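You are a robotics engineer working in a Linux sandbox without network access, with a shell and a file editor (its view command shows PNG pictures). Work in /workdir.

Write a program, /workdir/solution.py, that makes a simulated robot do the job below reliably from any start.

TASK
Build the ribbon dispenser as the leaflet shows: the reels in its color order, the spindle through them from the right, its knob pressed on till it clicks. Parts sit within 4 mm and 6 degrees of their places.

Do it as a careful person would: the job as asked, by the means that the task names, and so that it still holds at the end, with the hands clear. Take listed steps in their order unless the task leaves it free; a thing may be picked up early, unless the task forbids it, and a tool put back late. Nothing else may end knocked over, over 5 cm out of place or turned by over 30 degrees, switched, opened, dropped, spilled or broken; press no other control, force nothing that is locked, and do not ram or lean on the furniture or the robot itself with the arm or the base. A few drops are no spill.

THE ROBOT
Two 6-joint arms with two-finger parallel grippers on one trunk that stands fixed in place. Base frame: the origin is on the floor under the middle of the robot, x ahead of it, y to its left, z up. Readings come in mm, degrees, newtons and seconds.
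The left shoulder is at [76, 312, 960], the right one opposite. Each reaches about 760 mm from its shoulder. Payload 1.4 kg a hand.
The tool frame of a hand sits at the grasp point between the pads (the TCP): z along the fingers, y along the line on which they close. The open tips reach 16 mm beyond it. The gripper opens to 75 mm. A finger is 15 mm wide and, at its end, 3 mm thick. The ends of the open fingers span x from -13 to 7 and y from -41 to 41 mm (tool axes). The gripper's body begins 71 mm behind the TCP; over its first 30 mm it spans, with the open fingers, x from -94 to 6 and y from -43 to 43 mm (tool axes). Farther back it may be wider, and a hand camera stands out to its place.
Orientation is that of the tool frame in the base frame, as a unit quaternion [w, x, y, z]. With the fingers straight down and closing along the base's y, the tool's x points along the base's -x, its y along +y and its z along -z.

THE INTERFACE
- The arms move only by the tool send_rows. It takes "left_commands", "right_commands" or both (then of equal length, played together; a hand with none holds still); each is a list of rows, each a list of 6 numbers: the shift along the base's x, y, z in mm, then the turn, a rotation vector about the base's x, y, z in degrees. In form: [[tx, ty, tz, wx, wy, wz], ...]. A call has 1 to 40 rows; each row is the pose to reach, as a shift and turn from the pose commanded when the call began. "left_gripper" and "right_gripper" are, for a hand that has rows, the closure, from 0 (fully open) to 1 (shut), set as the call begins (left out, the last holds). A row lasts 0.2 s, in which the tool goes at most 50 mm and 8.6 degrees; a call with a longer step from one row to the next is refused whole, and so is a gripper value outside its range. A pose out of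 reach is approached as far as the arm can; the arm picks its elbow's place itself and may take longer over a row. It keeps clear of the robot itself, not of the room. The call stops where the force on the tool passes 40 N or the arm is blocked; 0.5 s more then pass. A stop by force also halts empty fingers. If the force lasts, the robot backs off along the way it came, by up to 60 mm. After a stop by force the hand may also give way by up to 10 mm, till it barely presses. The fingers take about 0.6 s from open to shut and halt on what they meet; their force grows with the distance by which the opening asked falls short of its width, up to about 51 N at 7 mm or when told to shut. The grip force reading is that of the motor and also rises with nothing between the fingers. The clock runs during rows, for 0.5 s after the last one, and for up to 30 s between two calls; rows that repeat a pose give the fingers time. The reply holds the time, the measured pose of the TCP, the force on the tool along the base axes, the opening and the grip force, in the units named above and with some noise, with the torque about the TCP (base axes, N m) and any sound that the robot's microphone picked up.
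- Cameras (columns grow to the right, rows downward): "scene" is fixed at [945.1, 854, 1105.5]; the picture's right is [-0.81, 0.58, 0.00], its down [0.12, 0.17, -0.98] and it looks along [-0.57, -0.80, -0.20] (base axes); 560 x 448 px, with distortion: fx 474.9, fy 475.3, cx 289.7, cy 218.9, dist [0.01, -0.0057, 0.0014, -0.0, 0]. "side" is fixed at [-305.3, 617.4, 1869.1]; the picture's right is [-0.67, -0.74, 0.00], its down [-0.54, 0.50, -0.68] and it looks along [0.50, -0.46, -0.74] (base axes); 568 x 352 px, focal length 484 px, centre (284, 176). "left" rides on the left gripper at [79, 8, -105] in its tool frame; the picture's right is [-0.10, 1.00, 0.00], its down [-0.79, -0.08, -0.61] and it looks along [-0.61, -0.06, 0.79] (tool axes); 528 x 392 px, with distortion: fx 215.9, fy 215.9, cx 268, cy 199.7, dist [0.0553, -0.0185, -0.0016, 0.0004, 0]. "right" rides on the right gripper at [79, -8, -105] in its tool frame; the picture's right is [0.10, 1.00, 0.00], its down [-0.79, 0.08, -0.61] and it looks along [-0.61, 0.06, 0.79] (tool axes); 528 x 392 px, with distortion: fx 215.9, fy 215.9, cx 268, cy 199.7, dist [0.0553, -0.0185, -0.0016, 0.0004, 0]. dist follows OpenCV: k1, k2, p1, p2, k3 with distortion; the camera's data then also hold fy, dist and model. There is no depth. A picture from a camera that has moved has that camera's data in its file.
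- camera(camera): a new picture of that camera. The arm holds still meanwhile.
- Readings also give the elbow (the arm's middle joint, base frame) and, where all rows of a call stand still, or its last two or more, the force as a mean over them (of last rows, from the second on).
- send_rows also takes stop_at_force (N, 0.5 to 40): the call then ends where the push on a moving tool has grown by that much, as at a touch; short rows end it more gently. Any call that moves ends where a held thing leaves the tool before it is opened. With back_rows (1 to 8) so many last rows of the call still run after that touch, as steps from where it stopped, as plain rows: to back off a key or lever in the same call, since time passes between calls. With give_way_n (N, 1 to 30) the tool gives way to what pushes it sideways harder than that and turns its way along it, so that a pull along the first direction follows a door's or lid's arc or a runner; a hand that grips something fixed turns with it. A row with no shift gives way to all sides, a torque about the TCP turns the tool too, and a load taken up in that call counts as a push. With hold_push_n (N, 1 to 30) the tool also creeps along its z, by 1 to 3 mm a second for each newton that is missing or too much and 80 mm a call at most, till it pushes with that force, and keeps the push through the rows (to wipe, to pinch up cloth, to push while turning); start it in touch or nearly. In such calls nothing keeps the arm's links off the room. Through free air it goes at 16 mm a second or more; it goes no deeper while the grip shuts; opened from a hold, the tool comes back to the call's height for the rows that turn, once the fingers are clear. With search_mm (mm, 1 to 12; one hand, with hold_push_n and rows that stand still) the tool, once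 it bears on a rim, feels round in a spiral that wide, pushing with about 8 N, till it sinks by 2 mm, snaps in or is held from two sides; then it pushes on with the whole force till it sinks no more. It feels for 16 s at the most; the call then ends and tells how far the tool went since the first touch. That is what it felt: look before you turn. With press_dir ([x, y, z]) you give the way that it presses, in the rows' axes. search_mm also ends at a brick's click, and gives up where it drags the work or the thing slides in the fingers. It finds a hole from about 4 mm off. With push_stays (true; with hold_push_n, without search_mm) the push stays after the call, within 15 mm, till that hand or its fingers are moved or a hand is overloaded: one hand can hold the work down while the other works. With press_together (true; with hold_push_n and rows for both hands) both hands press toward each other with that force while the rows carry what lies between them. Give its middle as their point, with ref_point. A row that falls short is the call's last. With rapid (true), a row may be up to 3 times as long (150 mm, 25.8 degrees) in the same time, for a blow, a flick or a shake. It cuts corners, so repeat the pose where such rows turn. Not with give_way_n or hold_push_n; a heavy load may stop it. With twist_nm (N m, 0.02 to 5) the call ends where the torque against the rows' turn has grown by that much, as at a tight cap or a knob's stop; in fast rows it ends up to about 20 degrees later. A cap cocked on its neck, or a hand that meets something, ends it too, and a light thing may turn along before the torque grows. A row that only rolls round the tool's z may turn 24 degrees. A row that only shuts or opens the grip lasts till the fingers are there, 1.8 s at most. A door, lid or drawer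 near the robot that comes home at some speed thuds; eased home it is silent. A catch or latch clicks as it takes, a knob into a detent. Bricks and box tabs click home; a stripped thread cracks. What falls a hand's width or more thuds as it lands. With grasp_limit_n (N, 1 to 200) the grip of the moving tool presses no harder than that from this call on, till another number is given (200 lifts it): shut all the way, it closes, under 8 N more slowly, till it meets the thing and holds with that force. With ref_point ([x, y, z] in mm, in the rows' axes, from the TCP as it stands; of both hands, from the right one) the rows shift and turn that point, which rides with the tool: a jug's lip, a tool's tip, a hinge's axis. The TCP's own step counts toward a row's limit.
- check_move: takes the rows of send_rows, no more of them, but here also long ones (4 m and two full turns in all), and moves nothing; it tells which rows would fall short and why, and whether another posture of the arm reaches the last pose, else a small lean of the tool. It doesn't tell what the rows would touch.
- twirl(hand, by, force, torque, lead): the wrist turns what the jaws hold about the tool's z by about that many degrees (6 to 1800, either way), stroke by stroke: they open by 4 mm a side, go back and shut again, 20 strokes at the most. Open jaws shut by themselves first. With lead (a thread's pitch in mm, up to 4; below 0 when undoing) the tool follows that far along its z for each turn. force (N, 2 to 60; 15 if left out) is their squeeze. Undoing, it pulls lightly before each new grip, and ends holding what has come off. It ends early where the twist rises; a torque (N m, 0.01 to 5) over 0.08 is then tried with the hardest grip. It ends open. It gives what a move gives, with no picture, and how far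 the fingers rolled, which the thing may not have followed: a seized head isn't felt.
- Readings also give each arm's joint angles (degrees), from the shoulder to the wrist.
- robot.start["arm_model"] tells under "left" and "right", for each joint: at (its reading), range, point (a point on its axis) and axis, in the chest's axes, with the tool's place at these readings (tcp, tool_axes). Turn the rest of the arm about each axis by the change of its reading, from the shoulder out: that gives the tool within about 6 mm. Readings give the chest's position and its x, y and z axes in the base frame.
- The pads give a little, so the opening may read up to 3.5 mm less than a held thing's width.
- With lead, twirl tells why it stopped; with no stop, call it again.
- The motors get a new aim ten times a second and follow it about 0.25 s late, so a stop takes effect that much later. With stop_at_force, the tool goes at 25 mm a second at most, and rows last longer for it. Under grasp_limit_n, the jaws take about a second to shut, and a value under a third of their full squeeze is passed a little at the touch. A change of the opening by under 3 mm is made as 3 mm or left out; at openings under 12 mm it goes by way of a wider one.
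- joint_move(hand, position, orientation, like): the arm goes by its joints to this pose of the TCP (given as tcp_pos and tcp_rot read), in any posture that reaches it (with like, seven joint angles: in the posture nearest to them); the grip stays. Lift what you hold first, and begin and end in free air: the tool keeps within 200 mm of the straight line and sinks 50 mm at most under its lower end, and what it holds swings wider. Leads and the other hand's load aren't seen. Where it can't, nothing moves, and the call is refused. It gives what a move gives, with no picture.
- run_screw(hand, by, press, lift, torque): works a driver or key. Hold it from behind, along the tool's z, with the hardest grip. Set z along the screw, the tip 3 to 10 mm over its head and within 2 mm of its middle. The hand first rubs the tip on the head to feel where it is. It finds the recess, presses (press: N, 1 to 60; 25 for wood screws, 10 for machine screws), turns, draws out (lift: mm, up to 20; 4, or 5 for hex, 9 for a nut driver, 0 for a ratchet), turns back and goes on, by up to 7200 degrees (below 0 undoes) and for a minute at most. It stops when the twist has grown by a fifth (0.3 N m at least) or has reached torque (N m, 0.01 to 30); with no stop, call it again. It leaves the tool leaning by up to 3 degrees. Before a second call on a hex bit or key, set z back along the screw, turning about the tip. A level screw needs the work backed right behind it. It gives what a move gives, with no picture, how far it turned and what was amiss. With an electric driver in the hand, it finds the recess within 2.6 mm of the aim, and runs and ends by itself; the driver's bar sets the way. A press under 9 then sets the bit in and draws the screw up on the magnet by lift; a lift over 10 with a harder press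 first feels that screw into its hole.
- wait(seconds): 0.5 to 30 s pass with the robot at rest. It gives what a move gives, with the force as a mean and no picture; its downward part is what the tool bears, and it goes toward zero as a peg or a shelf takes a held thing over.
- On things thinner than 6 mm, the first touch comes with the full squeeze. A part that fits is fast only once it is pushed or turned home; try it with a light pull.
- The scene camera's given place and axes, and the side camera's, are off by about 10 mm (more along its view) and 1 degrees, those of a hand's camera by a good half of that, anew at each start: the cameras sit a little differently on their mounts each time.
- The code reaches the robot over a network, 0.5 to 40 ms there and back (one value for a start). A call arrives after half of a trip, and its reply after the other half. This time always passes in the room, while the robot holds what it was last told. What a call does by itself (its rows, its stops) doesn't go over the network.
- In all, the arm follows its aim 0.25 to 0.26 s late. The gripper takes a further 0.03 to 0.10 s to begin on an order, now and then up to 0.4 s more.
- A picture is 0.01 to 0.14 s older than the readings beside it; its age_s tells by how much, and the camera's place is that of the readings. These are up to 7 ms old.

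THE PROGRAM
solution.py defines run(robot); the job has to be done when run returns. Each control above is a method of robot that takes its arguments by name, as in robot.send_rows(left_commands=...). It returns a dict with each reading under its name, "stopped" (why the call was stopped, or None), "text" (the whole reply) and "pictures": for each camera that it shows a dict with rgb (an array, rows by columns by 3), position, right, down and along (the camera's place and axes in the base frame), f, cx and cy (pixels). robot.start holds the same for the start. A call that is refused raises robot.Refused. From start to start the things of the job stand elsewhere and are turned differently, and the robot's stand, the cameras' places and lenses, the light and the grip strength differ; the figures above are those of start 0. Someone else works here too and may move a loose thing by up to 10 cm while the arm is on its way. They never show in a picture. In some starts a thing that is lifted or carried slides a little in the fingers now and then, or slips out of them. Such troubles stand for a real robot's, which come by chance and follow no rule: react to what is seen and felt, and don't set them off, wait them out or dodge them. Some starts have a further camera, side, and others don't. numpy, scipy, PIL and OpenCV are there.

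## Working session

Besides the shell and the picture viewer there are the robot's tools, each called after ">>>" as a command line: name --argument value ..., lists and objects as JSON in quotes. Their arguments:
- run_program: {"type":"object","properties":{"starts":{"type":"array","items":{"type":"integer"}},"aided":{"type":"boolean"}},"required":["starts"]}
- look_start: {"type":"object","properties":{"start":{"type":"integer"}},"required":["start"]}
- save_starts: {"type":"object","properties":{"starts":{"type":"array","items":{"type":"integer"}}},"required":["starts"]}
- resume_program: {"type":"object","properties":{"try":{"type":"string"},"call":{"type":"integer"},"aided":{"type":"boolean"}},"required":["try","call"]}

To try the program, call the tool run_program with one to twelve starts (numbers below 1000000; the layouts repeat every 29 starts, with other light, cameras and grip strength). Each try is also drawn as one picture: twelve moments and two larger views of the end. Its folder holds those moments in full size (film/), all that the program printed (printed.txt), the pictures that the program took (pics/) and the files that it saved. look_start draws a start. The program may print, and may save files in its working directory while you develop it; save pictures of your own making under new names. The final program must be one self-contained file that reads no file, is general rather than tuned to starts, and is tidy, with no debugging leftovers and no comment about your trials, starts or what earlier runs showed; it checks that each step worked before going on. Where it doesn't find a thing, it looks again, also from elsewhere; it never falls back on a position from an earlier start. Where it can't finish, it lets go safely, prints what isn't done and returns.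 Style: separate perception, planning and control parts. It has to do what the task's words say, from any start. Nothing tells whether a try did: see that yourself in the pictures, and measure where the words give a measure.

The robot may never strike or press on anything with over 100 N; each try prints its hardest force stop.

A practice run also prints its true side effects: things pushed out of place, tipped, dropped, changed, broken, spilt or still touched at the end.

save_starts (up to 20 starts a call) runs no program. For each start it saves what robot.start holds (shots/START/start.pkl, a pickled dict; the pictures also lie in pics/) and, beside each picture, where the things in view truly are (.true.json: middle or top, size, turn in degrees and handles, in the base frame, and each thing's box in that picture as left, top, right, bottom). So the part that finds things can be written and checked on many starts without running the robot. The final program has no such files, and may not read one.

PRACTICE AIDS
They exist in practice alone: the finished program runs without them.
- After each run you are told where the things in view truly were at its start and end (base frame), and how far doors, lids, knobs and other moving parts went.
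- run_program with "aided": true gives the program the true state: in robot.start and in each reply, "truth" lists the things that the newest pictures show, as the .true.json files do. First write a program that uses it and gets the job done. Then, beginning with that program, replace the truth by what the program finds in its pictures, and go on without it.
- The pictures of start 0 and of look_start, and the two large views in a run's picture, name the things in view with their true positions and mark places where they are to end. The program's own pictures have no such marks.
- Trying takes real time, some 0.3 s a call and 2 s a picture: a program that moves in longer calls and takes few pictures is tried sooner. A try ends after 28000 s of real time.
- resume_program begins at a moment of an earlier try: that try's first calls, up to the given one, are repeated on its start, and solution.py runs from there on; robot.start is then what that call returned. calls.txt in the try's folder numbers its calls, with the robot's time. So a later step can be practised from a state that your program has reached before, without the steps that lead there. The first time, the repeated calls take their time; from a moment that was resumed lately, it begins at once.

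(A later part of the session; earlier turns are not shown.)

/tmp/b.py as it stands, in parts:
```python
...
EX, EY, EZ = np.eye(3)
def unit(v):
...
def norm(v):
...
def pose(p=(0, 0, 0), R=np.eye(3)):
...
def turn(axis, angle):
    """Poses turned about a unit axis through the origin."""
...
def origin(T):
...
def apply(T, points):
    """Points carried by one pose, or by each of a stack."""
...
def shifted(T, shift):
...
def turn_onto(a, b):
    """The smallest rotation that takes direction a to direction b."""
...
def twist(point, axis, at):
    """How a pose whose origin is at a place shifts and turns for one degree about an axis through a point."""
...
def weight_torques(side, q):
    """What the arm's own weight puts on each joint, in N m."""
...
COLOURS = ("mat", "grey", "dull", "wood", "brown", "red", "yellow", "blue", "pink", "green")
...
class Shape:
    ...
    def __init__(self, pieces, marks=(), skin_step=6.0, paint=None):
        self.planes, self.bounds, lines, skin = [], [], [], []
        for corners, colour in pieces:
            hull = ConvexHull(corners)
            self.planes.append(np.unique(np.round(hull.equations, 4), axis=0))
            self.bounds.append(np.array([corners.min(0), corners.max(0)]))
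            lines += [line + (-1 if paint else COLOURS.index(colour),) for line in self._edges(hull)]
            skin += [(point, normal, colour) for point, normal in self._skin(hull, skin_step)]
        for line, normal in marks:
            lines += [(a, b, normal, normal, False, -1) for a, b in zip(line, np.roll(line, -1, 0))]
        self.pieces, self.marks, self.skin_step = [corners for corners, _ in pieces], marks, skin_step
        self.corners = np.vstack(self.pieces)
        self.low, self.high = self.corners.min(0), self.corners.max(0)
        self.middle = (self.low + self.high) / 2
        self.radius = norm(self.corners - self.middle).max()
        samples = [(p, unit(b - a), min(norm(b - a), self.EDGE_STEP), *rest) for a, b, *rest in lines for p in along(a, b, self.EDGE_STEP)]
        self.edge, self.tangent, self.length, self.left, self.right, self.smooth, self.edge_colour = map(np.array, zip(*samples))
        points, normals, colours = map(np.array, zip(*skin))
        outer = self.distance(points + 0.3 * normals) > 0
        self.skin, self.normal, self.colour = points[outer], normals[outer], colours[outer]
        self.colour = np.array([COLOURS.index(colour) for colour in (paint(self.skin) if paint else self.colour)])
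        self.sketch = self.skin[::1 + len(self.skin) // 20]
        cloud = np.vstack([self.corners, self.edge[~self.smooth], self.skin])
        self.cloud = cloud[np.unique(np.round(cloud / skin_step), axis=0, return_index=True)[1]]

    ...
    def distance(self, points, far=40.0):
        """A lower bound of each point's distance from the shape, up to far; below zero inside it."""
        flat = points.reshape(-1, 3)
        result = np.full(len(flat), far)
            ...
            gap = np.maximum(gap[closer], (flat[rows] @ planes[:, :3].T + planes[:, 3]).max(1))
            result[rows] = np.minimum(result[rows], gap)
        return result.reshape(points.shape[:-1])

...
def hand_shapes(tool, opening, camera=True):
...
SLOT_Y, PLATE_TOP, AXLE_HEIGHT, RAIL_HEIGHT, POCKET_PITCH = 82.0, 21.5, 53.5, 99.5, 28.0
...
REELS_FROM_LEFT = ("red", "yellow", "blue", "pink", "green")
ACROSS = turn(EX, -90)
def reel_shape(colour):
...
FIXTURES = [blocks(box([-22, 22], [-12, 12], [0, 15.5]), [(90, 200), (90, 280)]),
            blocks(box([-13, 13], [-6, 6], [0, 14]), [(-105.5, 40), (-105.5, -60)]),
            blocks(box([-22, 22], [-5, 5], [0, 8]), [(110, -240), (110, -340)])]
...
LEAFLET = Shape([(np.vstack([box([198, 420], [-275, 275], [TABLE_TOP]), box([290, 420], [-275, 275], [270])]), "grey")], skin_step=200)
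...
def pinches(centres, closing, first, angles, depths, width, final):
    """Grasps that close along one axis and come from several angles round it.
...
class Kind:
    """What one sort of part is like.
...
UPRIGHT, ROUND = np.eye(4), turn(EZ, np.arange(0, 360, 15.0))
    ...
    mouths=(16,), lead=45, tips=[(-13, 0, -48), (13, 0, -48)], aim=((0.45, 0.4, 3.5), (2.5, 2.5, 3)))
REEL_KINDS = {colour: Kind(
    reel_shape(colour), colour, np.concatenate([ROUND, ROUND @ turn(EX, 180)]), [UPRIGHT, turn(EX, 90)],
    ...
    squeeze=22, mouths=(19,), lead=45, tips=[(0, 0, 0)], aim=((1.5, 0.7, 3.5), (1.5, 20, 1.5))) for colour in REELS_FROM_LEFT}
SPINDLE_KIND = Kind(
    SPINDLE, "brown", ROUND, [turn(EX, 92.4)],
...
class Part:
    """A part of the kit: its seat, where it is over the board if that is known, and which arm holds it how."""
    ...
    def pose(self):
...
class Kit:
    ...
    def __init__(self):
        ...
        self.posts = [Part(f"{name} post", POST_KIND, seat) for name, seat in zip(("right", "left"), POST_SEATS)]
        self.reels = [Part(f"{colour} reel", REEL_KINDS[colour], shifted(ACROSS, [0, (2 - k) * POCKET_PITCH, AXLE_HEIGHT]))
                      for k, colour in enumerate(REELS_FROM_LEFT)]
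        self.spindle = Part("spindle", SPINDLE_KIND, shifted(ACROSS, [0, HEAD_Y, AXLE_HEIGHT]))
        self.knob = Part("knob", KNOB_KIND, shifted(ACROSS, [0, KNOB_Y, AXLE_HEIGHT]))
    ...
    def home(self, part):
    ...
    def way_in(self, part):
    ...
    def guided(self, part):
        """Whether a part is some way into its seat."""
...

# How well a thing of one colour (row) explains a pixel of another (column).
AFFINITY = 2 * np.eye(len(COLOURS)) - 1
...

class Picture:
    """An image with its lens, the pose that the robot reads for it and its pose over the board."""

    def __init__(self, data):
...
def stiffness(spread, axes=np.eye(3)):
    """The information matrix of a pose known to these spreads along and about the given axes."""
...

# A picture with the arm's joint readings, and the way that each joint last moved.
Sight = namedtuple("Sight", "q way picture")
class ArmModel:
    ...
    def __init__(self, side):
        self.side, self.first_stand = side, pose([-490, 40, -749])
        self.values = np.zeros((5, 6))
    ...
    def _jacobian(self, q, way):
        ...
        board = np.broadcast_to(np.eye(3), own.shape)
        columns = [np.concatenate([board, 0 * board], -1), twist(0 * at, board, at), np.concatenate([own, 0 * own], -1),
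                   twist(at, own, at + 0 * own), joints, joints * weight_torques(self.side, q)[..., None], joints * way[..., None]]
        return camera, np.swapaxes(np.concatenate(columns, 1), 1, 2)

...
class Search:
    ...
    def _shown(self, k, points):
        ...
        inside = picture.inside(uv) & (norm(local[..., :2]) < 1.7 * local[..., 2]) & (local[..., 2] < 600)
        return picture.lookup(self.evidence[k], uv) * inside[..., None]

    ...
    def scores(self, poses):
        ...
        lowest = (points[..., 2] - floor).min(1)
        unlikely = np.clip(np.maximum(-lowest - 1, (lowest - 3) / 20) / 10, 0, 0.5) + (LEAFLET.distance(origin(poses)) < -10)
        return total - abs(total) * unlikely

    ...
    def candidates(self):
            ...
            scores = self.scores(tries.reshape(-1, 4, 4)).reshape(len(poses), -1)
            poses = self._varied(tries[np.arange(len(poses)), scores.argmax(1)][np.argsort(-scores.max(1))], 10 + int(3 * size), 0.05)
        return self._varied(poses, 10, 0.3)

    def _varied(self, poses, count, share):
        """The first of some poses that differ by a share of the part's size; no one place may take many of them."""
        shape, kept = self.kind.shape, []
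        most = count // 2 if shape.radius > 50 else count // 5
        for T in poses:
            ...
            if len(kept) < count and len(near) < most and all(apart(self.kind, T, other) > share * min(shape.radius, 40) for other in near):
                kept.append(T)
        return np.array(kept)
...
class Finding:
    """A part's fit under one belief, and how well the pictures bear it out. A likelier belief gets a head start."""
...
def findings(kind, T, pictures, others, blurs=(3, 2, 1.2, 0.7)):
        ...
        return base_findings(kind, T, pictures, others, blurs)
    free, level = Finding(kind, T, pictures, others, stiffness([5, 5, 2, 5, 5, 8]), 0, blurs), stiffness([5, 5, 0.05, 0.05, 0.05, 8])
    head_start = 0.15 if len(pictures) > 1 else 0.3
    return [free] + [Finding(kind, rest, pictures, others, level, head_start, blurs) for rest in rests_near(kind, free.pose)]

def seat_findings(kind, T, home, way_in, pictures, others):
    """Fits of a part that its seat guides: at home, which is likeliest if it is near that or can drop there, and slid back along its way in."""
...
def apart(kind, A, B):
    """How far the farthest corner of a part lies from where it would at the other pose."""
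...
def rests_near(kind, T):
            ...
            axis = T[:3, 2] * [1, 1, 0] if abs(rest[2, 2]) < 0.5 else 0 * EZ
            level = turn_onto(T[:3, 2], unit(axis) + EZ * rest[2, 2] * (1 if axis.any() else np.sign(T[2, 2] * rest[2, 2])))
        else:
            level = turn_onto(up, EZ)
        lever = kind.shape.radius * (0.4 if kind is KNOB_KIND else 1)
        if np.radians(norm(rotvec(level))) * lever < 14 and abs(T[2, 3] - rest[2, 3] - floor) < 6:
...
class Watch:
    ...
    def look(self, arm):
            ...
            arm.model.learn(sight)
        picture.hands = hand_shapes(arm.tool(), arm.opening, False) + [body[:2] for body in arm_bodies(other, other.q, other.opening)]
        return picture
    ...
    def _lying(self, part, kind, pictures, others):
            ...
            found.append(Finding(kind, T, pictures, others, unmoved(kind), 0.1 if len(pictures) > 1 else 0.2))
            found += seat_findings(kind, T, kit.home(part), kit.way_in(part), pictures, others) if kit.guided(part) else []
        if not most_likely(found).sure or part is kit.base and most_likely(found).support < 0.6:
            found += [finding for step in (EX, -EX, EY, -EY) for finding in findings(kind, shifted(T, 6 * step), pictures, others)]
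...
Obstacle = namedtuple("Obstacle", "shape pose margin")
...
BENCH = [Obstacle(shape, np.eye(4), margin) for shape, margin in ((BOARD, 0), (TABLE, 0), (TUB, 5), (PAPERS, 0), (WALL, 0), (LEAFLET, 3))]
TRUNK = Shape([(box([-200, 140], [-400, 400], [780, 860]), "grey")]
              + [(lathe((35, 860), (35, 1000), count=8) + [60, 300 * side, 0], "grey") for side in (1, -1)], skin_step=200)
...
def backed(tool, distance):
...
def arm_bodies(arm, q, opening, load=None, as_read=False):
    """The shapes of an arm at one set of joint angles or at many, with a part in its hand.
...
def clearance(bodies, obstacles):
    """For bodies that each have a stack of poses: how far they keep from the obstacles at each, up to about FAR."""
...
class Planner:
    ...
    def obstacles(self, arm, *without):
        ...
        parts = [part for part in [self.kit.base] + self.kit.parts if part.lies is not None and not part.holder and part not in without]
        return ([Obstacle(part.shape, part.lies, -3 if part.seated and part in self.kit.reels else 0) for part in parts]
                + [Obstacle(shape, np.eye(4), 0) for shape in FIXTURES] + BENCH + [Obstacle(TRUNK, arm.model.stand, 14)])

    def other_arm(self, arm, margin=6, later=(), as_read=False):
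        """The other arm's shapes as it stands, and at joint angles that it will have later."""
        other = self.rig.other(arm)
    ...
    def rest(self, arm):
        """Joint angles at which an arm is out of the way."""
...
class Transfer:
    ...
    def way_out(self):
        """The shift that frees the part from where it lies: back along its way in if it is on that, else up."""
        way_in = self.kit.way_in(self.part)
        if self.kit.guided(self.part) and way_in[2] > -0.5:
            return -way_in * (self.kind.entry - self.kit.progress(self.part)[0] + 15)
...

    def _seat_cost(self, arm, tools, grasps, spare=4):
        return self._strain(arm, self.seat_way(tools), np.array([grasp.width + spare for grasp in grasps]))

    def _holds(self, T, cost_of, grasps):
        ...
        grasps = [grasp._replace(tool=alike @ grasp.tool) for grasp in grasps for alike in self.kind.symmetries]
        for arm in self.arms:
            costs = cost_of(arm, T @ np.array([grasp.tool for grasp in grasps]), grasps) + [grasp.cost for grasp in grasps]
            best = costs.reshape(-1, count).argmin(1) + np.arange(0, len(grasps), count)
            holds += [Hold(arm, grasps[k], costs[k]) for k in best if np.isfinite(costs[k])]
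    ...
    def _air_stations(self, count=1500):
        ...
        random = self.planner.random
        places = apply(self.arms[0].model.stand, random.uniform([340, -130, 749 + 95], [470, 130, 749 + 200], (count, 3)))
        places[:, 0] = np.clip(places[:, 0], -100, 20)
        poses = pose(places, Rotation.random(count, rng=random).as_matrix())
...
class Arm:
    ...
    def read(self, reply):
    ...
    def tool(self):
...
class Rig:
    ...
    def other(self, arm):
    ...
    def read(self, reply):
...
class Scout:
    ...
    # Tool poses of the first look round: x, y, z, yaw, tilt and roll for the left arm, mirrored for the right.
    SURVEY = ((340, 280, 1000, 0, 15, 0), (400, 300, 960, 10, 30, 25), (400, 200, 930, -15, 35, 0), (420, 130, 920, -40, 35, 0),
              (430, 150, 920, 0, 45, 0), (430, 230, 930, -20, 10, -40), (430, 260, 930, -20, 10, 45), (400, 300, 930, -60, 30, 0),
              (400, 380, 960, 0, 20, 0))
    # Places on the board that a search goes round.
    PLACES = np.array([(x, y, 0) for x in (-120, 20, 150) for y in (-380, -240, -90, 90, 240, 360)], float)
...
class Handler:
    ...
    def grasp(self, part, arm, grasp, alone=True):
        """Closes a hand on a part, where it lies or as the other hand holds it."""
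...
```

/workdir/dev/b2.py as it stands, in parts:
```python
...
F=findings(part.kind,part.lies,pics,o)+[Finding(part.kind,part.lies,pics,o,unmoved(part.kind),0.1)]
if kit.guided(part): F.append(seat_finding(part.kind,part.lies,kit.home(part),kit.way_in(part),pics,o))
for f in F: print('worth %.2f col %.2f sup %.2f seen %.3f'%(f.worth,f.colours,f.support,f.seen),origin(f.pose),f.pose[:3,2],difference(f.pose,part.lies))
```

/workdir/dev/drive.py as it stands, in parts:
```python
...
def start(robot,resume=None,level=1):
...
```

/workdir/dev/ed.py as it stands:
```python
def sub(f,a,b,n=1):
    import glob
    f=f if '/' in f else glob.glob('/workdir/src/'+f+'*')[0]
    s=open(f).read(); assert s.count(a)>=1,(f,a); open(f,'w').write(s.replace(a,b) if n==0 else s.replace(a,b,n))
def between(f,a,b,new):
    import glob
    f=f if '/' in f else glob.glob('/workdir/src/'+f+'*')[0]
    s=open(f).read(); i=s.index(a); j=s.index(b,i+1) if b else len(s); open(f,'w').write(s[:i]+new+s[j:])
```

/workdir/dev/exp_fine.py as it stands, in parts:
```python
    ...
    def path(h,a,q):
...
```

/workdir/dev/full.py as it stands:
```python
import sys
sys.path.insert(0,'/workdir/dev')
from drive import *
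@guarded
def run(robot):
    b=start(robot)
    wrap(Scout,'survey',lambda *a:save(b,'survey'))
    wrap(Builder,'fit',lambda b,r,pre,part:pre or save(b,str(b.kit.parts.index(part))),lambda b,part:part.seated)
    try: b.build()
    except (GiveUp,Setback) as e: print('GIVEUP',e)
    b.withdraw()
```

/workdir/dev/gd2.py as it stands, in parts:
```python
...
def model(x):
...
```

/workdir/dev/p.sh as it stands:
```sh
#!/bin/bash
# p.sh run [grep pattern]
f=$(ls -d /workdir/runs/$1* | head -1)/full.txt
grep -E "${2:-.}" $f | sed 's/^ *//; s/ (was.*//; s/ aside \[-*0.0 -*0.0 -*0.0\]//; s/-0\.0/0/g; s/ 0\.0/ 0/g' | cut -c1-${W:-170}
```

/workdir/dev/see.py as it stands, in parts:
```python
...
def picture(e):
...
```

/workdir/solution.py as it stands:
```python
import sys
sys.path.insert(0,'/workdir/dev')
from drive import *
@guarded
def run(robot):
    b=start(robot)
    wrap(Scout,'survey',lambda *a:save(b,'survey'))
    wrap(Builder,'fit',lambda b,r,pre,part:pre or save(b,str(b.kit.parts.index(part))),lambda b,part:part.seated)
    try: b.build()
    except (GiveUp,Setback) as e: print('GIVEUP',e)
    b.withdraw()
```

```bash
cd /workdir/dev && cat > t.py <<'E'
from ed import *
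between('c_t','REEL_KINDS = ','SPINDLE_KIND','''REEL_GRASPS = (pinches([(0 * EZ, 0.3)], EY, -EZ, (0, 15, 30, 45, 55, 90), [(7, 0)], 56, False)
               + pinches([(21 * EX, 0)], EZ, -EX, [0], [(6, 0)], 22, True)[:1])
REEL_KINDS = {colour: Kind(
    reel_shape(colour), colour, np.concatenate([ROUND, ROUND @ turn(EX, 180)]), [UPRIGHT, turn(EX, 90)], REEL_GRASPS,
    squeeze=22, mouths=(19,), lead=45, tips=[(0, 0, 0)], aim=((1.5, 0.7, 3.5), (1.5, 20, 1.5)))
    for colour in REELS_FROM_LEFT}
''')
between('c_t','        self.reels = [','        self.spindle = ','''        pockets = shifted(ACROSS, [(0, k * POCKET_PITCH, AXLE_HEIGHT) for k in (2, 1, 0, -1, -2)])
        self.reels = [Part(f"{name} reel", REEL_KINDS[name], seat) for name, seat in zip(REELS_FROM_LEFT, pockets)]
''')
between('d_','# How well a thing of one colour','\n\nclass Picture','''
def affinities():
    """How well a thing of one colour (row) explains a pixel of another (column)."""
    table = 2 * np.eye(len(COLOURS)) - 1
    table[:, COLOURS.index("dull")] = 0
    alike = (("wood", "brown", 0.6), ("brown", "wood", 0.3), ("brown", "dull", 0.3), ("grey", "dull", 0.5))
    for thing, pixel, value in alike:
        table[COLOURS.index(thing), COLOURS.index(pixel)] = value
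    return table


AFFINITY = affinities()
''')
between('f_','        columns = [','        return camera, np.swap','''        stand = [np.concatenate([board, 0 * board], -1), twist(0 * at, board, at)]
        mount = [np.concatenate([own, 0 * own], -1), twist(at, own, at + 0 * own)]
        columns = stand + mount + [joints, joints * weight_torques(self.side, q)[..., None], joints * way[..., None]]
''')
sub('f_','''        self.side, self.first_stand = side, pose([-490, 40, -749])''','''        self.side, self.first_stand = side, pose([-490, 40, -BENCH_HEIGHT])''')
sub('f_','''# A picture with the arm's joint readings''','''# About how high the mat lies over the floor; the pictures tell it exactly.
BENCH_HEIGHT = 749.0

# A picture with the arm's joint readings''')
between('i_','        places = apply(self.arms[0].model.stand','        places[:, 0] = np.clip','''        between_arms = random.uniform([340, -130, 95], [470, 130, 200], (count, 3)) + BENCH_HEIGHT * EZ
        places = apply(self.arms[0].model.stand, between_arms)
''')
between('g_s','        unlikely = np.clip','        return total - abs','''        off_floor = np.clip(np.maximum(-lowest - 1, (lowest - 3) / 20) / 10, 0, 0.5)
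        unlikely = off_floor + (LEAFLET.distance(origin(poses)) < -10)
''')
between('g_s','            poses = self._varied(tries[','        return self._varied(poses, 10, 0.3)','''            improved = tries[np.arange(len(poses)), scores.argmax(1)]
            poses = self._varied(improved[np.argsort(-scores.max(1))], 10 + int(3 * size), 0.05)
''')
between('g_s','        most = count // 2','                kept.append(T)','''        size, most = min(shape.radius, 40), count // 2 if shape.radius > 50 else count // 5
        for T in poses:
            near = [other for other in kept if norm(apply(other, shape.middle) - apply(T, shape.middle)) < 2.5 * size]
            has_room = len(kept) < count and len(near) < most
            if has_room and all(apart(self.kind, T, other) > share * size for other in near):
''')
between('g_s','    free, level = Finding','    return [free]','''    free = Finding(kind, T, pictures, others, stiffness([5, 5, 2, 5, 5, 8]), 0, blurs)
    level, head_start = stiffness([5, 5, 0.05, 0.05, 0.05, 8]), 0.15 if len(pictures) > 1 else 0.3
''')
between('g_s','            level = turn_onto(T[:3, 2], unit(axis)','        else:\n            level = turn_onto(up','''            sign = 1 if axis.any() else np.sign(T[2, 2] * rest[2, 2])
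            level = turn_onto(T[:3, 2], unit(axis) + EZ * rest[2, 2] * sign)
''')
between('g_w','        picture.hands = hand_shapes(arm.tool()','        return picture','''        picture.hands = hand_shapes(arm.tool(), arm.opening, camera=False)
        picture.hands += [body[:2] for body in arm_bodies(other, other.q, other.opening)]
''')
between('g_w','            found += seat_findings','        if not most_likely','''            if kit.guided(part):
                found += seat_findings(kind, T, kit.home(part), kit.way_in(part), pictures, others)
''')
between('h_','        return ([Obstacle(part.shape, part.lies','\n    def other_arm','''        things = [Obstacle(part.shape, part.lies, -3 * (part.seated and part in self.kit.reels)) for part in parts]
        fixtures = [Obstacle(shape, np.eye(4), 0) for shape in FIXTURES]
        return things + fixtures + BENCH + [Obstacle(TRUNK, arm.model.stand, 14)]
''')
between('h_','            result[rows] = np.minimum(result[rows],','            return result','''            as_read = arm_bodies(arm, q[rows], arm.opening, as_read=True)
            result[rows] = np.minimum(result[rows], clearance(as_read, guarded))
''')
between('i_','        way_in = self.kit.way_in(self.part)\n        return np.stack','\n    def _seat_cost','''        way_in, entry = self.kit.way_in(self.part), self.kind.entry
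        before = [shifted(tools, -way_in * short) for short in (entry + self.kind.lead, entry / 2)]
        return np.stack([tools, *before, backed(tools, 30)], -3)
''')
between('i_','            costs = cost_of(arm, T @','            best = costs.reshape','''            costs = cost_of(arm, tools, grasps) + [grasp.cost for grasp in grasps]
''')
sub('i_','''        for arm in self.arms:
            costs = cost_of''','''        tools = T @ np.array([grasp.tool for grasp in grasps])
        for arm in self.arms:
            costs = cost_of''')
between('o_','    SURVEY = ','    # Places on','''    SURVEY = ((340, 280, 1000, 0, 15, 0), (400, 300, 960, 10, 30, 25), (400, 200, 930, -15, 35, 0),
              (420, 130, 920, -40, 35, 0), (430, 150, 920, 0, 45, 0), (430, 230, 930, -20, 10, -40),
              (430, 260, 930, -20, 10, 45), (400, 300, 930, -60, 30, 0), (400, 380, 960, 0, 20, 0))
''')
sub('c_s','''        samples = [(p, unit(b - a), min(norm(b - a), self.EDGE_STEP), *rest)
''','''        samples = [(p, unit(b - a), min(norm(b - a), self.EDGE_STEP), *rest)
''')
E
python3 t.py && cd .. && python3 dev/wrap.py; python3 dev/build.py /tmp/b.py; python3 dev/unused.py /tmp/b.py; awk 'length($0)>120' /tmp/b.py; cat > /tmp/cmp.py <<'E'
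import glob,numpy as np,pickle
def load(d):
    g={}
    for f in sorted(glob.glob(d+'/*.py')): exec(compile(open(f).read(),f,'exec'),g)
    return g
A,B=load('/tmp/src_044'),load('/workdir/src')
def same(a,b,path):
    if type(a).__name__=='Shape' or type(a).__name__=='Kind':
        for k in vars(a): same(vars(a)[k],vars(b)[k],path+'.'+k)
    elif isinstance(a,dict):
        for k in a: same(a[k],b[k],path+f'[{k}]')
    elif isinstance(a,(list,tuple)):
        assert len(a)==len(b),path
        for k,(x,y) in enumerate(zip(a,b)): same(x,y,path+f'[{k}]')
    elif isinstance(a,(np.ndarray,float,int,np.floating)):
        if np.shape(a)!=np.shape(b) or not np.allclose(a,b): print('DIFF',path)
for k in A:
    if k.isupper() and k in B: same(A[k],B[k],k)
    elif k not in B: print('gone',k)
for p,q in zip(A['Kit']().parts,B['Kit']().parts): same(p.seat,q.seat,p.name); assert p.name==q.name
s=pickle.load(open(glob.glob('/workdir/shots/*/start.pkl')[0],'rb'))
for c in('left','right'):
    a,b=A['Picture'](s['pictures'][c]),B['Picture'](s['pictures'][c])
    print((a.colours==b.colours).all(),(a.mat==b.mat).all(),(a.smooth==b.smooth).all())
E
python3 /tmp/cmp.py
```

```text
2850 lines
unused run 2841
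gone mirrored
gone finger_section
gone _thing
gone _pixel
gone _value
True True True
True True True
```

```bash
cd /workdir && cp dev/full.py solution.py && cp -r src dev/src_045
```

```text
(no output)
```

>>> run_program --starts '[116,122,124,125,133,134,142,117,118,119]' --aided true

```text
start 116: the program ran to its end; ended at 1106 s after 575 calls; force stops 0; side effects: none; picture: runs/045_start116/film.png
truly, at the start (base frame, mm): dispenser base middle [555.0, -37.0, 771.0], turned -91.0 degrees; end post middle [607.0, 163.0, 799.0], turned -91.0 degrees; end post middle [607.0, 243.0, 799.0], turned -91.0 degrees; ribbon reel middle [538.0, -253.0, 760.0], turned -142.0 degrees; ribbon reel middle [434.0, 304.0, 760.0], turned -18.0 degrees; ribbon reel middle [497.0, -377.0, 760.0], turned -14.0 degrees; ribbon reel middle [393.0, 164.0, 760.0], turned 178.0 degrees; ribbon reel middle [519.0, 195.0, 760.0], turned 43.0 degrees; reel spindle middle [409.0, -41.0, 765.0], turned 179.0 degrees; top rail middle [680.0, -376.0, 753.0], turned 81.0 degrees; spindle knob middle [360.0, -240.0, 759.0], turned -75.0 degrees
truly, at the end (base frame, mm): dispenser base middle [555.0, -37.0, 771.0], turned -91.0 degrees; end post middle [554.0, -119.0, 805.0], turned -91.0 degrees; end post middle [556.0, 45.0, 805.0], turned -91.0 degrees; ribbon reel middle [555.0, 20.0, 802.0], turned 179.0 degrees; ribbon reel middle [555.0, -8.0, 802.0], turned -1.0 degrees; ribbon reel middle [555.0, -36.0, 802.0], turned -1.0 degrees; ribbon reel middle [555.0, -65.0, 802.0], turned 179.0 degrees; ribbon reel middle [554.0, -92.0, 802.0], turned 179.0 degrees; reel spindle middle [555.0, -40.0, 802.0], turned 179.0 degrees; top rail middle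 [555.0, -36.0, 849.0], turned 89.0 degrees; spindle knob middle [556.0, 62.0, 802.0], turned -1.0 degrees
calls 575 pictures 138 real 996
seated: ['rig', 'lef', 'red', 'yel', 'blu', 'pin', 'gre', 'spi', 'kno', 'top']

start 122: the program ran to its end; ended at 1187 s after 620 calls; force stops 0; side effects: none; picture: runs/045_start122/film.png
truly, at the start (base frame, mm): dispenser base middle [501.0, -133.0, 771.0], turned -90.0 degrees; end post middle [551.0, 67.0, 799.0], turned -90.0 degrees; end post middle [551.0, 147.0, 799.0], turned -90.0 degrees; ribbon reel middle [529.0, -317.0, 760.0], turned 47.0 degrees; ribbon reel middle [412.0, 206.0, 760.0], turned -108.0 degrees; ribbon reel middle [505.0, -511.0, 760.0], turned 65.0 degrees; ribbon reel middle [367.0, 32.0, 760.0], turned 28.0 degrees; ribbon reel middle [456.0, 118.0, 760.0], turned -122.0 degrees; reel spindle middle [355.0, -138.0, 765.0], turned 180.0 degrees; top rail middle [640.0, -478.0, 752.0], turned 105.0 degrees; spindle knob middle [376.0, -405.0, 759.0], turned -155.0 degrees
truly, at the end (base frame, mm): dispenser base middle [501.0, -133.0, 771.0], turned -90.0 degrees; end post middle [501.0, -214.0, 805.0], turned -90.0 degrees; end post middle [501.0, -50.0, 805.0], turned -90.0 degrees; ribbon reel middle [501.0, -76.0, 802.0], turned 0.0 degrees; ribbon reel middle [501.0, -104.0, 802.0], turned -180.0 degrees; ribbon reel middle [501.0, -132.0, 802.0], turned -180.0 degrees; ribbon reel middle [501.0, -160.0, 802.0], turned 0.0 degrees; ribbon reel middle [501.0, -188.0, 803.0], turned 0.0 degrees; reel spindle middle [501.0, -136.0, 802.0], turned -179.0 degrees; top rail middle [501.0, -132.0, 849.0], turned -90.0 degrees; spindle knob middle [501.0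, -33.0, 802.0], turned 180.0 degrees; ribbon dispenser board middle [461.0, -132.0, 752.0], turned -90.0 degrees
calls 620 pictures 145 real 1050
seated: ['rig', 'lef', 'red', 'yel', 'blu', 'pin', 'gre', 'spi', 'kno', 'top']

start 124: the program ran to its end; ended at 1713 s after 816 calls; force stops 0; side effects: none; picture: runs/045_start124/film.png
truly, at the start (base frame, mm): dispenser base middle [610.0, -91.0, 771.0], turned -90.0 degrees; end post middle [659.0, 110.0, 799.0], turned -90.0 degrees; end post middle [658.0, 190.0, 799.0], turned -90.0 degrees; ribbon reel middle [535.0, -290.0, 760.0], turned -133.0 degrees; ribbon reel middle [475.0, 256.0, 760.0], turned 52.0 degrees; ribbon reel middle [500.0, -479.0, 760.0], turned 177.0 degrees; ribbon reel middle [439.0, 111.0, 760.0], turned -124.0 degrees; ribbon reel middle [563.0, 159.0, 760.0], turned -122.0 degrees; reel spindle middle [465.0, -97.0, 765.0], turned -180.0 degrees; top rail middle [723.0, -242.0, 755.0], turned -83.0 degrees; spindle knob middle [455.0, -343.0, 759.0], turned -135.0 degrees
truly, at the end (base frame, mm): dispenser base middle [610.0, -91.0, 771.0], turned -90.0 degrees; end post middle [611.0, -172.0, 805.0], turned -90.0 degrees; end post middle [609.0, -9.0, 805.0], turned -89.0 degrees; ribbon reel middle [610.0, -34.0, 802.0], turned -180.0 degrees; ribbon reel middle [610.0, -62.0, 802.0], turned -180.0 degrees; ribbon reel middle [610.0, -90.0, 803.0], turned -180.0 degrees; ribbon reel middle [610.0, -118.0, 802.0], turned -180.0 degrees; ribbon reel middle [611.0, -146.0, 802.0], turned -180.0 degrees; reel spindle middle [610.0, -94.0, 802.0], turned -179.0 degrees; top rail middle [610.0, -91.0, 849.0], turned -90.0 degrees; spindle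 knob middle [609.0, 8.0, 802.0], turned -179.0 degrees
knob: the knob is 13 mm and 90 degrees from where it was
top rail: the top rail comes no nearer its seat
calls 816 pictures 188 real 1403
seated: ['rig', 'lef', 'red', 'yel', 'blu', 'pin', 'gre', 'spi', 'kno', 'top']

start 125: the program ran to its end; ended at 1464 s after 754 calls; force stops 0; side effects: none; picture: runs/045_start125/film.png
truly, at the start (base frame, mm): dispenser base middle [555.0, -140.0, 771.0], turned -90.0 degrees; end post middle [605.0, 60.0, 799.0], turned -90.0 degrees; end post middle [605.0, 140.0, 799.0], turned -90.0 degrees; ribbon reel middle [546.0, -335.0, 760.0], turned 2.0 degrees; ribbon reel middle [472.0, 229.0, 760.0], turned -142.0 degrees; ribbon reel middle [563.0, -462.0, 760.0], turned -5.0 degrees; ribbon reel middle [378.0, 45.0, 760.0], turned -135.0 degrees; ribbon reel middle [510.0, 110.0, 760.0], turned -122.0 degrees; reel spindle middle [409.0, -146.0, 765.0], turned -180.0 degrees; top rail middle [691.0, -482.0, 753.0], turned -107.0 degrees; spindle knob middle [406.0, -425.0, 759.0], turned 161.0 degrees
truly, at the end (base frame, mm): dispenser base middle [555.0, -140.0, 771.0], turned -90.0 degrees; end post middle [555.0, -222.0, 805.0], turned -90.0 degrees; end post middle [555.0, -58.0, 805.0], turned -90.0 degrees; ribbon reel middle [555.0, -84.0, 802.0], turned -180.0 degrees; ribbon reel middle [555.0, -113.0, 802.0], turned -180.0 degrees; ribbon reel middle [555.0, -140.0, 802.0], turned -180.0 degrees; ribbon reel middle [555.0, -168.0, 802.0], turned 0.0 degrees; ribbon reel middle [555.0, -196.0, 802.0], turned 0.0 degrees; reel spindle middle [555.0, -144.0, 802.0], turned 180.0 degrees; top rail middle [556.0, -141.0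, 849.0], turned -90.0 degrees; spindle knob middle [555.0, -41.0, 802.0], turned 180.0 degrees; ribbon dispenser board middle [515.0, -140.0, 752.0], turned -90.0 degrees
top rail: the fingers stand 39 mm apart on the top rail
top rail: the fingers stand 39 mm apart on the top rail
top rail: the top rail is not where it was
top rail: the fingers stand 39 mm apart on the top rail
calls 754 pictures 178 real 1258
seated: ['rig', 'lef', 'red', 'yel', 'blu', 'pin', 'gre', 'spi', 'kno', 'top']

start 133: the program ran to its end; ended at 1141 s after 588 calls; force stops 0; side effects: none; picture: runs/045_start133/film.png
truly, at the start (base frame, mm): dispenser base middle [555.0, -90.0, 771.0], turned -90.0 degrees; end post middle [605.0, 110.0, 799.0], turned -90.0 degrees; end post middle [605.0, 190.0, 799.0], turned -90.0 degrees; ribbon reel middle [540.0, -264.0, 760.0], turned 176.0 degrees; ribbon reel middle [444.0, 255.0, 760.0], turned -8.0 degrees; ribbon reel middle [545.0, -422.0, 760.0], turned -158.0 degrees; ribbon reel middle [379.0, 107.0, 760.0], turned 98.0 degrees; ribbon reel middle [510.0, 160.0, 760.0], turned -122.0 degrees; reel spindle middle [409.0, -96.0, 765.0], turned -180.0 degrees; top rail middle [637.0, -418.0, 763.0], turned -80.0 degrees; spindle knob middle [426.0, -306.0, 759.0], turned -134.0 degrees
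truly, at the end (base frame, mm): dispenser base middle [555.0, -90.0, 771.0], turned -90.0 degrees; end post middle [555.0, -172.0, 805.0], turned -90.0 degrees; end post middle [555.0, -8.0, 805.0], turned -90.0 degrees; ribbon reel middle [555.0, -33.0, 803.0], turned 0.0 degrees; ribbon reel middle [555.0, -62.0, 802.0], turned -3.0 degrees; ribbon reel middle [555.0, -90.0, 802.0], turned -2.0 degrees; ribbon reel middle [555.0, -117.0, 802.0], turned -180.0 degrees; ribbon reel middle [555.0, -146.0, 802.0], turned 0.0 degrees; reel spindle middle [555.0, -93.0, 802.0], turned 180.0 degrees; top rail middle [555.0, -90.0, 849.0], turned 90.0 degrees; spindle knob middle [555.0, 9.0, 802.0], turned 0.0 degrees
calls 588 pictures 144 real 1037
seated: ['rig', 'lef', 'red', 'yel', 'blu', 'pin', 'gre', 'spi', 'kno', 'top']

start 134: the program ran to its end; ended at 1279 s after 646 calls; force stops 0; side effects: none; picture: runs/045_start134/film.png
truly, at the start (base frame, mm): dispenser base middle [555.0, -90.0, 771.0], turned -90.0 degrees; end post middle [605.0, 110.0, 799.0], turned -90.0 degrees; end post middle [605.0, 190.0, 799.0], turned -90.0 degrees; ribbon reel middle [478.0, -277.0, 760.0], turned -169.0 degrees; ribbon reel middle [455.0, 306.0, 760.0], turned 95.0 degrees; ribbon reel middle [455.0, -472.0, 760.0], turned 4.0 degrees; ribbon reel middle [367.0, 145.0, 760.0], turned 8.0 degrees; ribbon reel middle [508.0, 176.0, 760.0], turned 100.0 degrees; reel spindle middle [409.0, -95.0, 765.0], turned -180.0 degrees; top rail middle [673.0, -353.0, 755.0], turned 89.0 degrees; spindle knob middle [359.0, -302.0, 759.0], turned -31.0 degrees; ribbon dispenser board middle [515.0, -90.0, 752.0], turned -90.0 degrees
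truly, at the end (base frame, mm): dispenser base middle [555.0, -90.0, 771.0], turned -90.0 degrees; end post middle [555.0, -172.0, 805.0], turned -90.0 degrees; end post middle [555.0, -8.0, 805.0], turned -90.0 degrees; ribbon reel middle [555.0, -33.0, 802.0], turned -180.0 degrees; ribbon reel middle [555.0, -61.0, 802.0], turned 0.0 degrees; ribbon reel middle [555.0, -89.0, 802.0], turned 0.0 degrees; ribbon reel middle [555.0, -117.0, 802.0], turned -180.0 degrees; ribbon reel middle [555.0, -146.0, 802.0], turned -180.0 degrees; reel spindle middle [555.0, -94.0, 802.0], turned -180.0 degrees; top rail middle [555.0, -90.0, 849.0], turned -90.0 degrees; spindle knob middle [555.0, 9.0, 802.0], turned 0.0 degrees
calls 646 pictures 149 real 1144
seated: ['rig', 'lef', 'red', 'yel', 'blu', 'pin', 'gre', 'spi', 'kno', 'top']

start 142: the program ran to its end; ended at 1130 s after 583 calls; force stops 0; side effects: none; picture: runs/045_start142/film.png
truly, at the start (base frame, mm): dispenser base middle [555.0, 10.0, 771.0], turned -90.0 degrees; end post middle [605.0, 210.0, 799.0], turned -90.0 degrees; end post middle [605.0, 290.0, 799.0], turned -90.0 degrees; ribbon reel middle [549.0, -172.0, 760.0], turned 103.0 degrees; ribbon reel middle [419.0, 331.0, 760.0], turned -126.0 degrees; ribbon reel middle [551.0, -303.0, 760.0], turned -98.0 degrees; ribbon reel middle [367.0, 222.0, 760.0], turned -179.0 degrees; ribbon reel middle [510.0, 260.0, 760.0], turned -122.0 degrees; reel spindle middle [409.0, 5.0, 765.0], turned -180.0 degrees; top rail middle [652.0, -258.0, 762.0], turned 98.0 degrees; spindle knob middle [415.0, -230.0, 759.0], turned 90.0 degrees
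truly, at the end (base frame, mm): dispenser base middle [555.0, 10.0, 771.0], turned -90.0 degrees; end post middle [555.0, -72.0, 805.0], turned -90.0 degrees; end post middle [555.0, 92.0, 805.0], turned -90.0 degrees; ribbon reel middle [555.0, 67.0, 802.0], turned 0.0 degrees; ribbon reel middle [555.0, 39.0, 802.0], turned -180.0 degrees; ribbon reel middle [555.0, 10.0, 802.0], turned 0.0 degrees; ribbon reel middle [555.0, -17.0, 802.0], turned -180.0 degrees; ribbon reel middle [555.0, -46.0, 803.0], turned -180.0 degrees; reel spindle middle [555.0, 6.0, 802.0], turned 180.0 degrees; top rail middle [555.0, 10.0, 849.0], turned -90.0 degrees; spindle knob middle [555.0, 109.0, 802.0], turned 180.0 degrees
calls 583 pictures 139 real 1052
seated: ['rig', 'lef', 'red', 'yel', 'blu', 'pin', 'gre', 'spi', 'kno', 'top']

start 117: the program ran to its end; ended at 1098 s after 576 calls; force stops 0; side effects: none; picture: runs/045_start117/film.png
truly, at the start (base frame, mm): dispenser base middle [498.0, 58.0, 771.0], turned -90.0 degrees; end post middle [547.0, 258.0, 799.0], turned -90.0 degrees; end post middle [546.0, 338.0, 799.0], turned -90.0 degrees; ribbon reel middle [425.0, -144.0, 760.0], turned -65.0 degrees; ribbon reel middle [388.0, 440.0, 760.0], turned -34.0 degrees; ribbon reel middle [396.0, -234.0, 760.0], turned -151.0 degrees; ribbon reel middle [367.0, 257.0, 760.0], turned -159.0 degrees; ribbon reel middle [452.0, 308.0, 760.0], turned -122.0 degrees; reel spindle middle [352.0, 52.0, 765.0], turned -180.0 degrees; top rail middle [613.0, -251.0, 757.0], turned -169.0 degrees; spindle knob middle [355.0, -166.0, 759.0], turned 127.0 degrees; ribbon dispenser board middle [458.0, 58.0, 752.0], turned -90.0 degrees
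truly, at the end (base frame, mm): dispenser base middle [498.0, 58.0, 771.0], turned -90.0 degrees; end post middle [498.0, -24.0, 805.0], turned -90.0 degrees; end post middle [497.0, 140.0, 805.0], turned -90.0 degrees; ribbon reel middle [498.0, 114.0, 802.0], turned -180.0 degrees; ribbon reel middle [498.0, 86.0, 802.0], turned 0.0 degrees; ribbon reel middle [498.0, 59.0, 802.0], turned -180.0 degrees; ribbon reel middle [498.0, 30.0, 802.0], turned -180.0 degrees; ribbon reel middle [498.0, 2.0, 802.0], turned -180.0 degrees; reel spindle middle [498.0, 54.0, 802.0], turned -180.0 degrees; top rail middle [497.0, 59.0, 849.0], turned -90.0 degrees; spindle knob middle [497.0, 157.0, 802.0], turned -180.0 degrees
   [491] heard: snap | stopped in row 4 (right hand): the arm was blocked; the commanded pose is now the measured one
calls 576 pictures 137 real 994
seated: ['rig', 'lef', 'red', 'yel', 'blu', 'pin', 'gre', 'spi', 'kno', 'top']

start 118: the program ran to its end; ended at 1093 s after 587 calls; force stops 0; side effects: none; picture: runs/045_start118/film.png
truly, at the start (base frame, mm): dispenser base middle [555.0, 10.0, 771.0], turned -90.0 degrees; end post middle [605.0, 210.0, 799.0], turned -90.0 degrees; end post middle [605.0, 290.0, 799.0], turned -90.0 degrees; ribbon reel middle [499.0, -164.0, 760.0], turned 103.0 degrees; ribbon reel middle [425.0, 310.0, 760.0], turned 127.0 degrees; ribbon reel middle [518.0, -268.0, 760.0], turned -125.0 degrees; ribbon reel middle [468.0, 180.0, 760.0], turned 177.0 degrees; ribbon reel middle [510.0, 260.0, 760.0], turned -122.0 degrees; reel spindle middle [409.0, 4.0, 765.0], turned -180.0 degrees; top rail middle [711.0, -310.0, 753.0], turned -15.0 degrees; spindle knob middle [429.0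, -200.0, 759.0], turned 107.0 degrees; ribbon dispenser board middle [515.0, 10.0, 752.0], turned -90.0 degrees
truly, at the end (base frame, mm): dispenser base middle [555.0, 10.0, 771.0], turned -90.0 degrees; end post middle [555.0, -72.0, 805.0], turned -90.0 degrees; end post middle [555.0, 92.0, 805.0], turned -90.0 degrees; ribbon reel middle [555.0, 67.0, 803.0], turned 180.0 degrees; ribbon reel middle [555.0, 38.0, 802.0], turned 180.0 degrees; ribbon reel middle [555.0, 11.0, 802.0], turned 180.0 degrees; ribbon reel middle [555.0, -17.0, 802.0], turned 0.0 degrees; ribbon reel middle [555.0, -46.0, 802.0], turned 0.0 degrees; reel spindle middle [555.0, 7.0, 802.0], turned -180.0 degrees; top rail middle [555.0, 10.0, 849.0], turned 90.0 degrees; spindle knob middle [555.0, 109.0, 802.0], turned -180.0 degrees
calls 587 pictures 136 real 988
seated: ['rig', 'lef', 'red', 'yel', 'blu', 'pin', 'gre', 'spi', 'kno', 'top']

start 119: the program ran to its end; ended at 1068 s after 564 calls; force stops 0; side effects: none; picture: runs/045_start119/film.png
truly, at the start (base frame, mm): dispenser base middle [450.0, 60.0, 771.0], turned -89.0 degrees; end post middle [498.0, 261.0, 799.0], turned -89.0 degrees; end post middle [498.0, 341.0, 799.0], turned -89.0 degrees; ribbon reel middle [381.0, -146.0, 760.0], turned 167.0 degrees; ribbon reel middle [318.0, 373.0, 760.0], turned -102.0 degrees; ribbon reel middle [395.0, -340.0, 760.0], turned -80.0 degrees; ribbon reel middle [348.0, 218.0, 760.0], turned 66.0 degrees; ribbon reel middle [403.0, 310.0, 760.0], turned -121.0 degrees; reel spindle middle [305.0, 53.0, 765.0], turned -179.0 degrees; top rail middle [513.0, -271.0, 763.0], turned 86.0 degrees; spindle knob middle [268.0, -233.0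, 759.0], turned -18.0 degrees; ribbon dispenser board middle [410.0, 60.0, 752.0], turned -89.0 degrees
truly, at the end (base frame, mm): dispenser base middle [450.0, 60.0, 771.0], turned -89.0 degrees; end post middle [451.0, -22.0, 805.0], turned -90.0 degrees; end post middle [449.0, 142.0, 805.0], turned -90.0 degrees; ribbon reel middle [450.0, 116.0, 802.0], turned 1.0 degrees; ribbon reel middle [450.0, 88.0, 803.0], turned 1.0 degrees; ribbon reel middle [450.0, 59.0, 802.0], turned -179.0 degrees; ribbon reel middle [451.0, 31.0, 802.0], turned 1.0 degrees; ribbon reel middle [451.0, 5.0, 802.0], turned -179.0 degrees; reel spindle middle [450.0, 56.0, 802.0], turned -179.0 degrees; top rail middle [451.0, 61.0, 849.0], turned 91.0 degrees; spindle knob middle [449.0, 158.0, 802.0], turned -178.0 degrees; ribbon dispenser board middle [410.0, 60.0, 752.0], turned -89.0 degrees
calls 564 pictures 132 real 974
seated: ['rig', 'lef', 'red', 'yel', 'blu', 'pin', 'gre', 'spi', 'kno', 'top']
```

```bash
cd /workdir; for r in 045_start124 045_start125; do echo "== $r"; W=200 dev/p.sh $r | awk '/SEATED knob/{f=1} f' | grep -v "line ->\|aimed\|measured" | head -70; done
```

```text
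== 045_start124
[561] SEATED knob tips [-0.4 -0.3 -0.4] turn [-0.2 0 -0.2] base [0.0 0 0]
== saved 8 call 561 t 1067 real 991
[571] RAKE right from [151.7 -151.7 6.0] at [162.4 -251.1 3.5] [-0.1 1.0 0] 50.0 to [145.6 -102.2 6.0] turn -2
[586] top rail moved [-0.1 2.3 0 0 0 -179.0]
[586] RAKE right from [145.5 -99.8 6.0] at [169.7 -182.3 3.5] [-1.0 -0.1 0] 90.0 to [113.3 -103.4 6.0] turn -39
[602] top rail moved [25.0 3.1 0 0 0 -145.6]
[602] RAKE right from [138.3 -100.3 6.0] at [154.8 -169.7 3.5] [-1.0 0 0] 70.0 to [107.3 -101.0 6.0] turn -32
[620] top rail moved [-2.0 0.9 0 0 0 11.5]
[620] RAKE right from [105.4 -100.2 6.0] at [69.3 -158.8 3.5] [0.9 -0.3 0] 50.0 to [127.0 -107.6 6.0] turn 23
[637] top rail moved [7.1 1.1 0 0 0 176.5]
[637] RAKE right from [134.1 -106.5 6.0] at [149.5 -191.1 3.5] [-1.0 0 0] 80.0 to [105.6 -106.7 6.0] turn -35
[653] top rail moved [20.0 0.2 0 0 0 -150.8]
[653] RAKE right from [125.6 -106.5 6.0] at [133.5 -180.2 3.5] [-1.0 0.1 0] 50.0 to [104.7 -104.5 6.0] turn -23
[668] top rail moved [11.1 -1.5 0 0 0 16.4]
[668] RAKE right from [115.8 -106.0 6.0] at [98.7 -114.5 3.5] [1.0 -0.2 0] 30.0 to [144.1 -111.9 6.0] turn 5
[682] top rail moved [4.9 1.3 0 0 0 1.0]
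[682] RAKE right from [149.0 -110.6 6.0] at [156.9 -184.3 3.5] [-1.0 0.1 0] 90.0 to [110.4 -106.9 6.0] turn -41
[697] top rail moved [31.8 -3.3 0 0 0 36.3]
[697] RAKE right from [142.2 -110.2 6.0] at [144.5 -184.3 3.5] [-1.0 0.2 0] 70.0 to [113.0 -105.1 6.0] turn -32
top rail: the top rail comes no nearer its seat
[717] top rail moved [17.0 -2.6 0 0 0 23.5]
[717] RAKE right from [130.1 -107.7 6.0] at [121.9 -181.4 3.5] [-1.0 0.3 0] 50.0 to [110.1 -101.2 6.0] turn -23
[732] top rail moved [15.4 -5.4 0 0 0 19.7]
[732] RAKE right from [125.5 -106.6 6.0] at [113.8 -179.8 3.5] [-0.9 0.4 0] 40.0 to [109.8 -100.6 6.0] turn -18
[748] top rail moved [-4.6 4.1 0 0 0 3.4]
[748] PLAN top rail: right w30 yaw55 tilt40 air to left w12 at [-100.0 185.2 116.7] cost 3.4  0.9s
[755] look right NOT located
[757] grasped, opening 28.8
[773] grasped, opening 11.2
[774] PLAN top rail: left w12 yaw-103 tilt52 direct cost 0  0.2s
[799] SEATED top rail tips [-0.3 -0.1 0.3 -0.5 -0.1 -0.1] turn [0.1 -0.2 -0.1] base [0.1 0.1 0]
== saved 9 call 799 t 1677 real 1385
[808] REVIEW 0.2/0.8/0.3 0.2/0.7/0.2 -0.4/0.2/0.3 0.2/0.5/0.7 0.9/0.8/0.7 -0.1/0.5/1.2 0.3/0.7/0.5 -1.2/0.5/0.0 0/0.8/1.3 -0.2/0.2/0.1
calls 816 pictures 188 real 1403
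== 045_start125
[573] SEATED knob tips [-0.2 -0.3 -0.2] turn [-0.5 0 0] base [0.2 0 0.2]
== saved 8 call 573 t 1068 real 993
[583] top rail moved [7.9 -2.6 2.6 59.1 -10.5 167.5]
[583] RAKE right from [176.5 -342.3 2.5] at [173.4 -400.6 3.5] [-1.0 0.3 0] 80.0 to [153.8 -366.0 6.0] turn -75
[598] top rail moved [20.0 25.0 -2.8 -7.8 5.4 -107.5]
[598] RAKE right from [173.9 -341.0 3.2] at [161.9 -414.2 3.5] [-0.9 0.4 0] 90.0 to [155.2 -370.7 6.0] turn -77
[613] top rail moved [13.5 12.5 -1.3 -0.2 4.8 10.6]
[613] PLAN top rail: right w30 yaw3 tilt45 direct cost 4.3  0.3s
[619] top rail hidden
top rail: the fingers stand 39 mm apart on the top rail
[634] PLAN top rail: right w30 yaw4 tilt35 direct cost 6.3  1.0s
top rail: the fingers stand 39 mm apart on the top rail
[656] PLAN top rail: right w30 yaw3 tilt45 direct cost 4.6  1.1s
[660] top rail NOT SURE
[660] top rail NOT SURE
top rail: the top rail is not where it was
[669] PLAN top rail: right w30 yaw3 tilt45 direct cost 4.3  1.0s
[675] top rail hidden
top rail: the fingers stand 39 mm apart on the top rail
[686] PLAN top rail: right w30 yaw4 tilt35 air to left w30 at [-82.1 143.9 104.3] cost 2.0  1.1s
[692] top rail hidden
[693] grasped, opening 29.0
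[695] top rail hidden
[699] top rail hidden
[703] top rail hidden
[711] grasped, opening 29.0
[712] PLAN top rail: left w30 yaw-88 tilt67 direct cost 0  0.3s
[718] look left NOT located
[738] SEATED top rail tips [0.1 -0.5 0.1 0.6 -0.5 0] turn [0.0 0.1 0.2] base [0.1 1.0 0.1]
== saved 9 call 738 t 1429 real 1241
[746] yellow reel moved [0.7 -1.1 -1.2 1.8 0 2.1]
[746] REVIEW 0.1/0.7/0.2 0/0.5/0.3 -0.2/0.6/0.8 -0.1/0.3/0.2 0.3/0.8/1.4 0.1/0.8/1.5 -0.1/0.7/0.3 -0.8/0.7/0.0 1.6/1.1/0.7 -0.1/0.5/0.2
calls 754 pictures 178 real 1258
```

```bash
cd /workdir && python3 - <<'E'
import pickle,sys
sys.path.insert(0,'dev')
for r in('045_start124','045_start125'):
    L=pickle.load(open(f'runs/{r}/log.pkl','rb')); print(r,[e['n'] for e in L if e['n']>560])
E
S=330 C=4 python3 dev/see.py 045_start124 top 150 571 586 602 637 653 697 732 748 2>&1 | tail -2
```

```text
045_start124 [561, 567, 571, 575, 582, 586, 591, 598, 602, 607, 616, 620, 624, 633, 637, 642, 649, 653, 658, 664, 668, 672, 678, 682, 687, 693, 697, 702, 713, 717, 722, 728, 732, 736, 744, 748, 753, 755, 759, 763, 767, 769, 774, 783, 784, 787, 791, 792, 798, 799, 805, 808]
045_start125 [572, 573, 579, 583, 587, 594, 598, 602, 609, 613, 617, 619, 631, 634, 638, 640, 653, 656, 660, 665, 669, 673, 675, 683, 686, 690, 692, 695, 699, 703, 705, 712, 718, 719, 725, 729, 730, 737, 738, 743, 746]
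```

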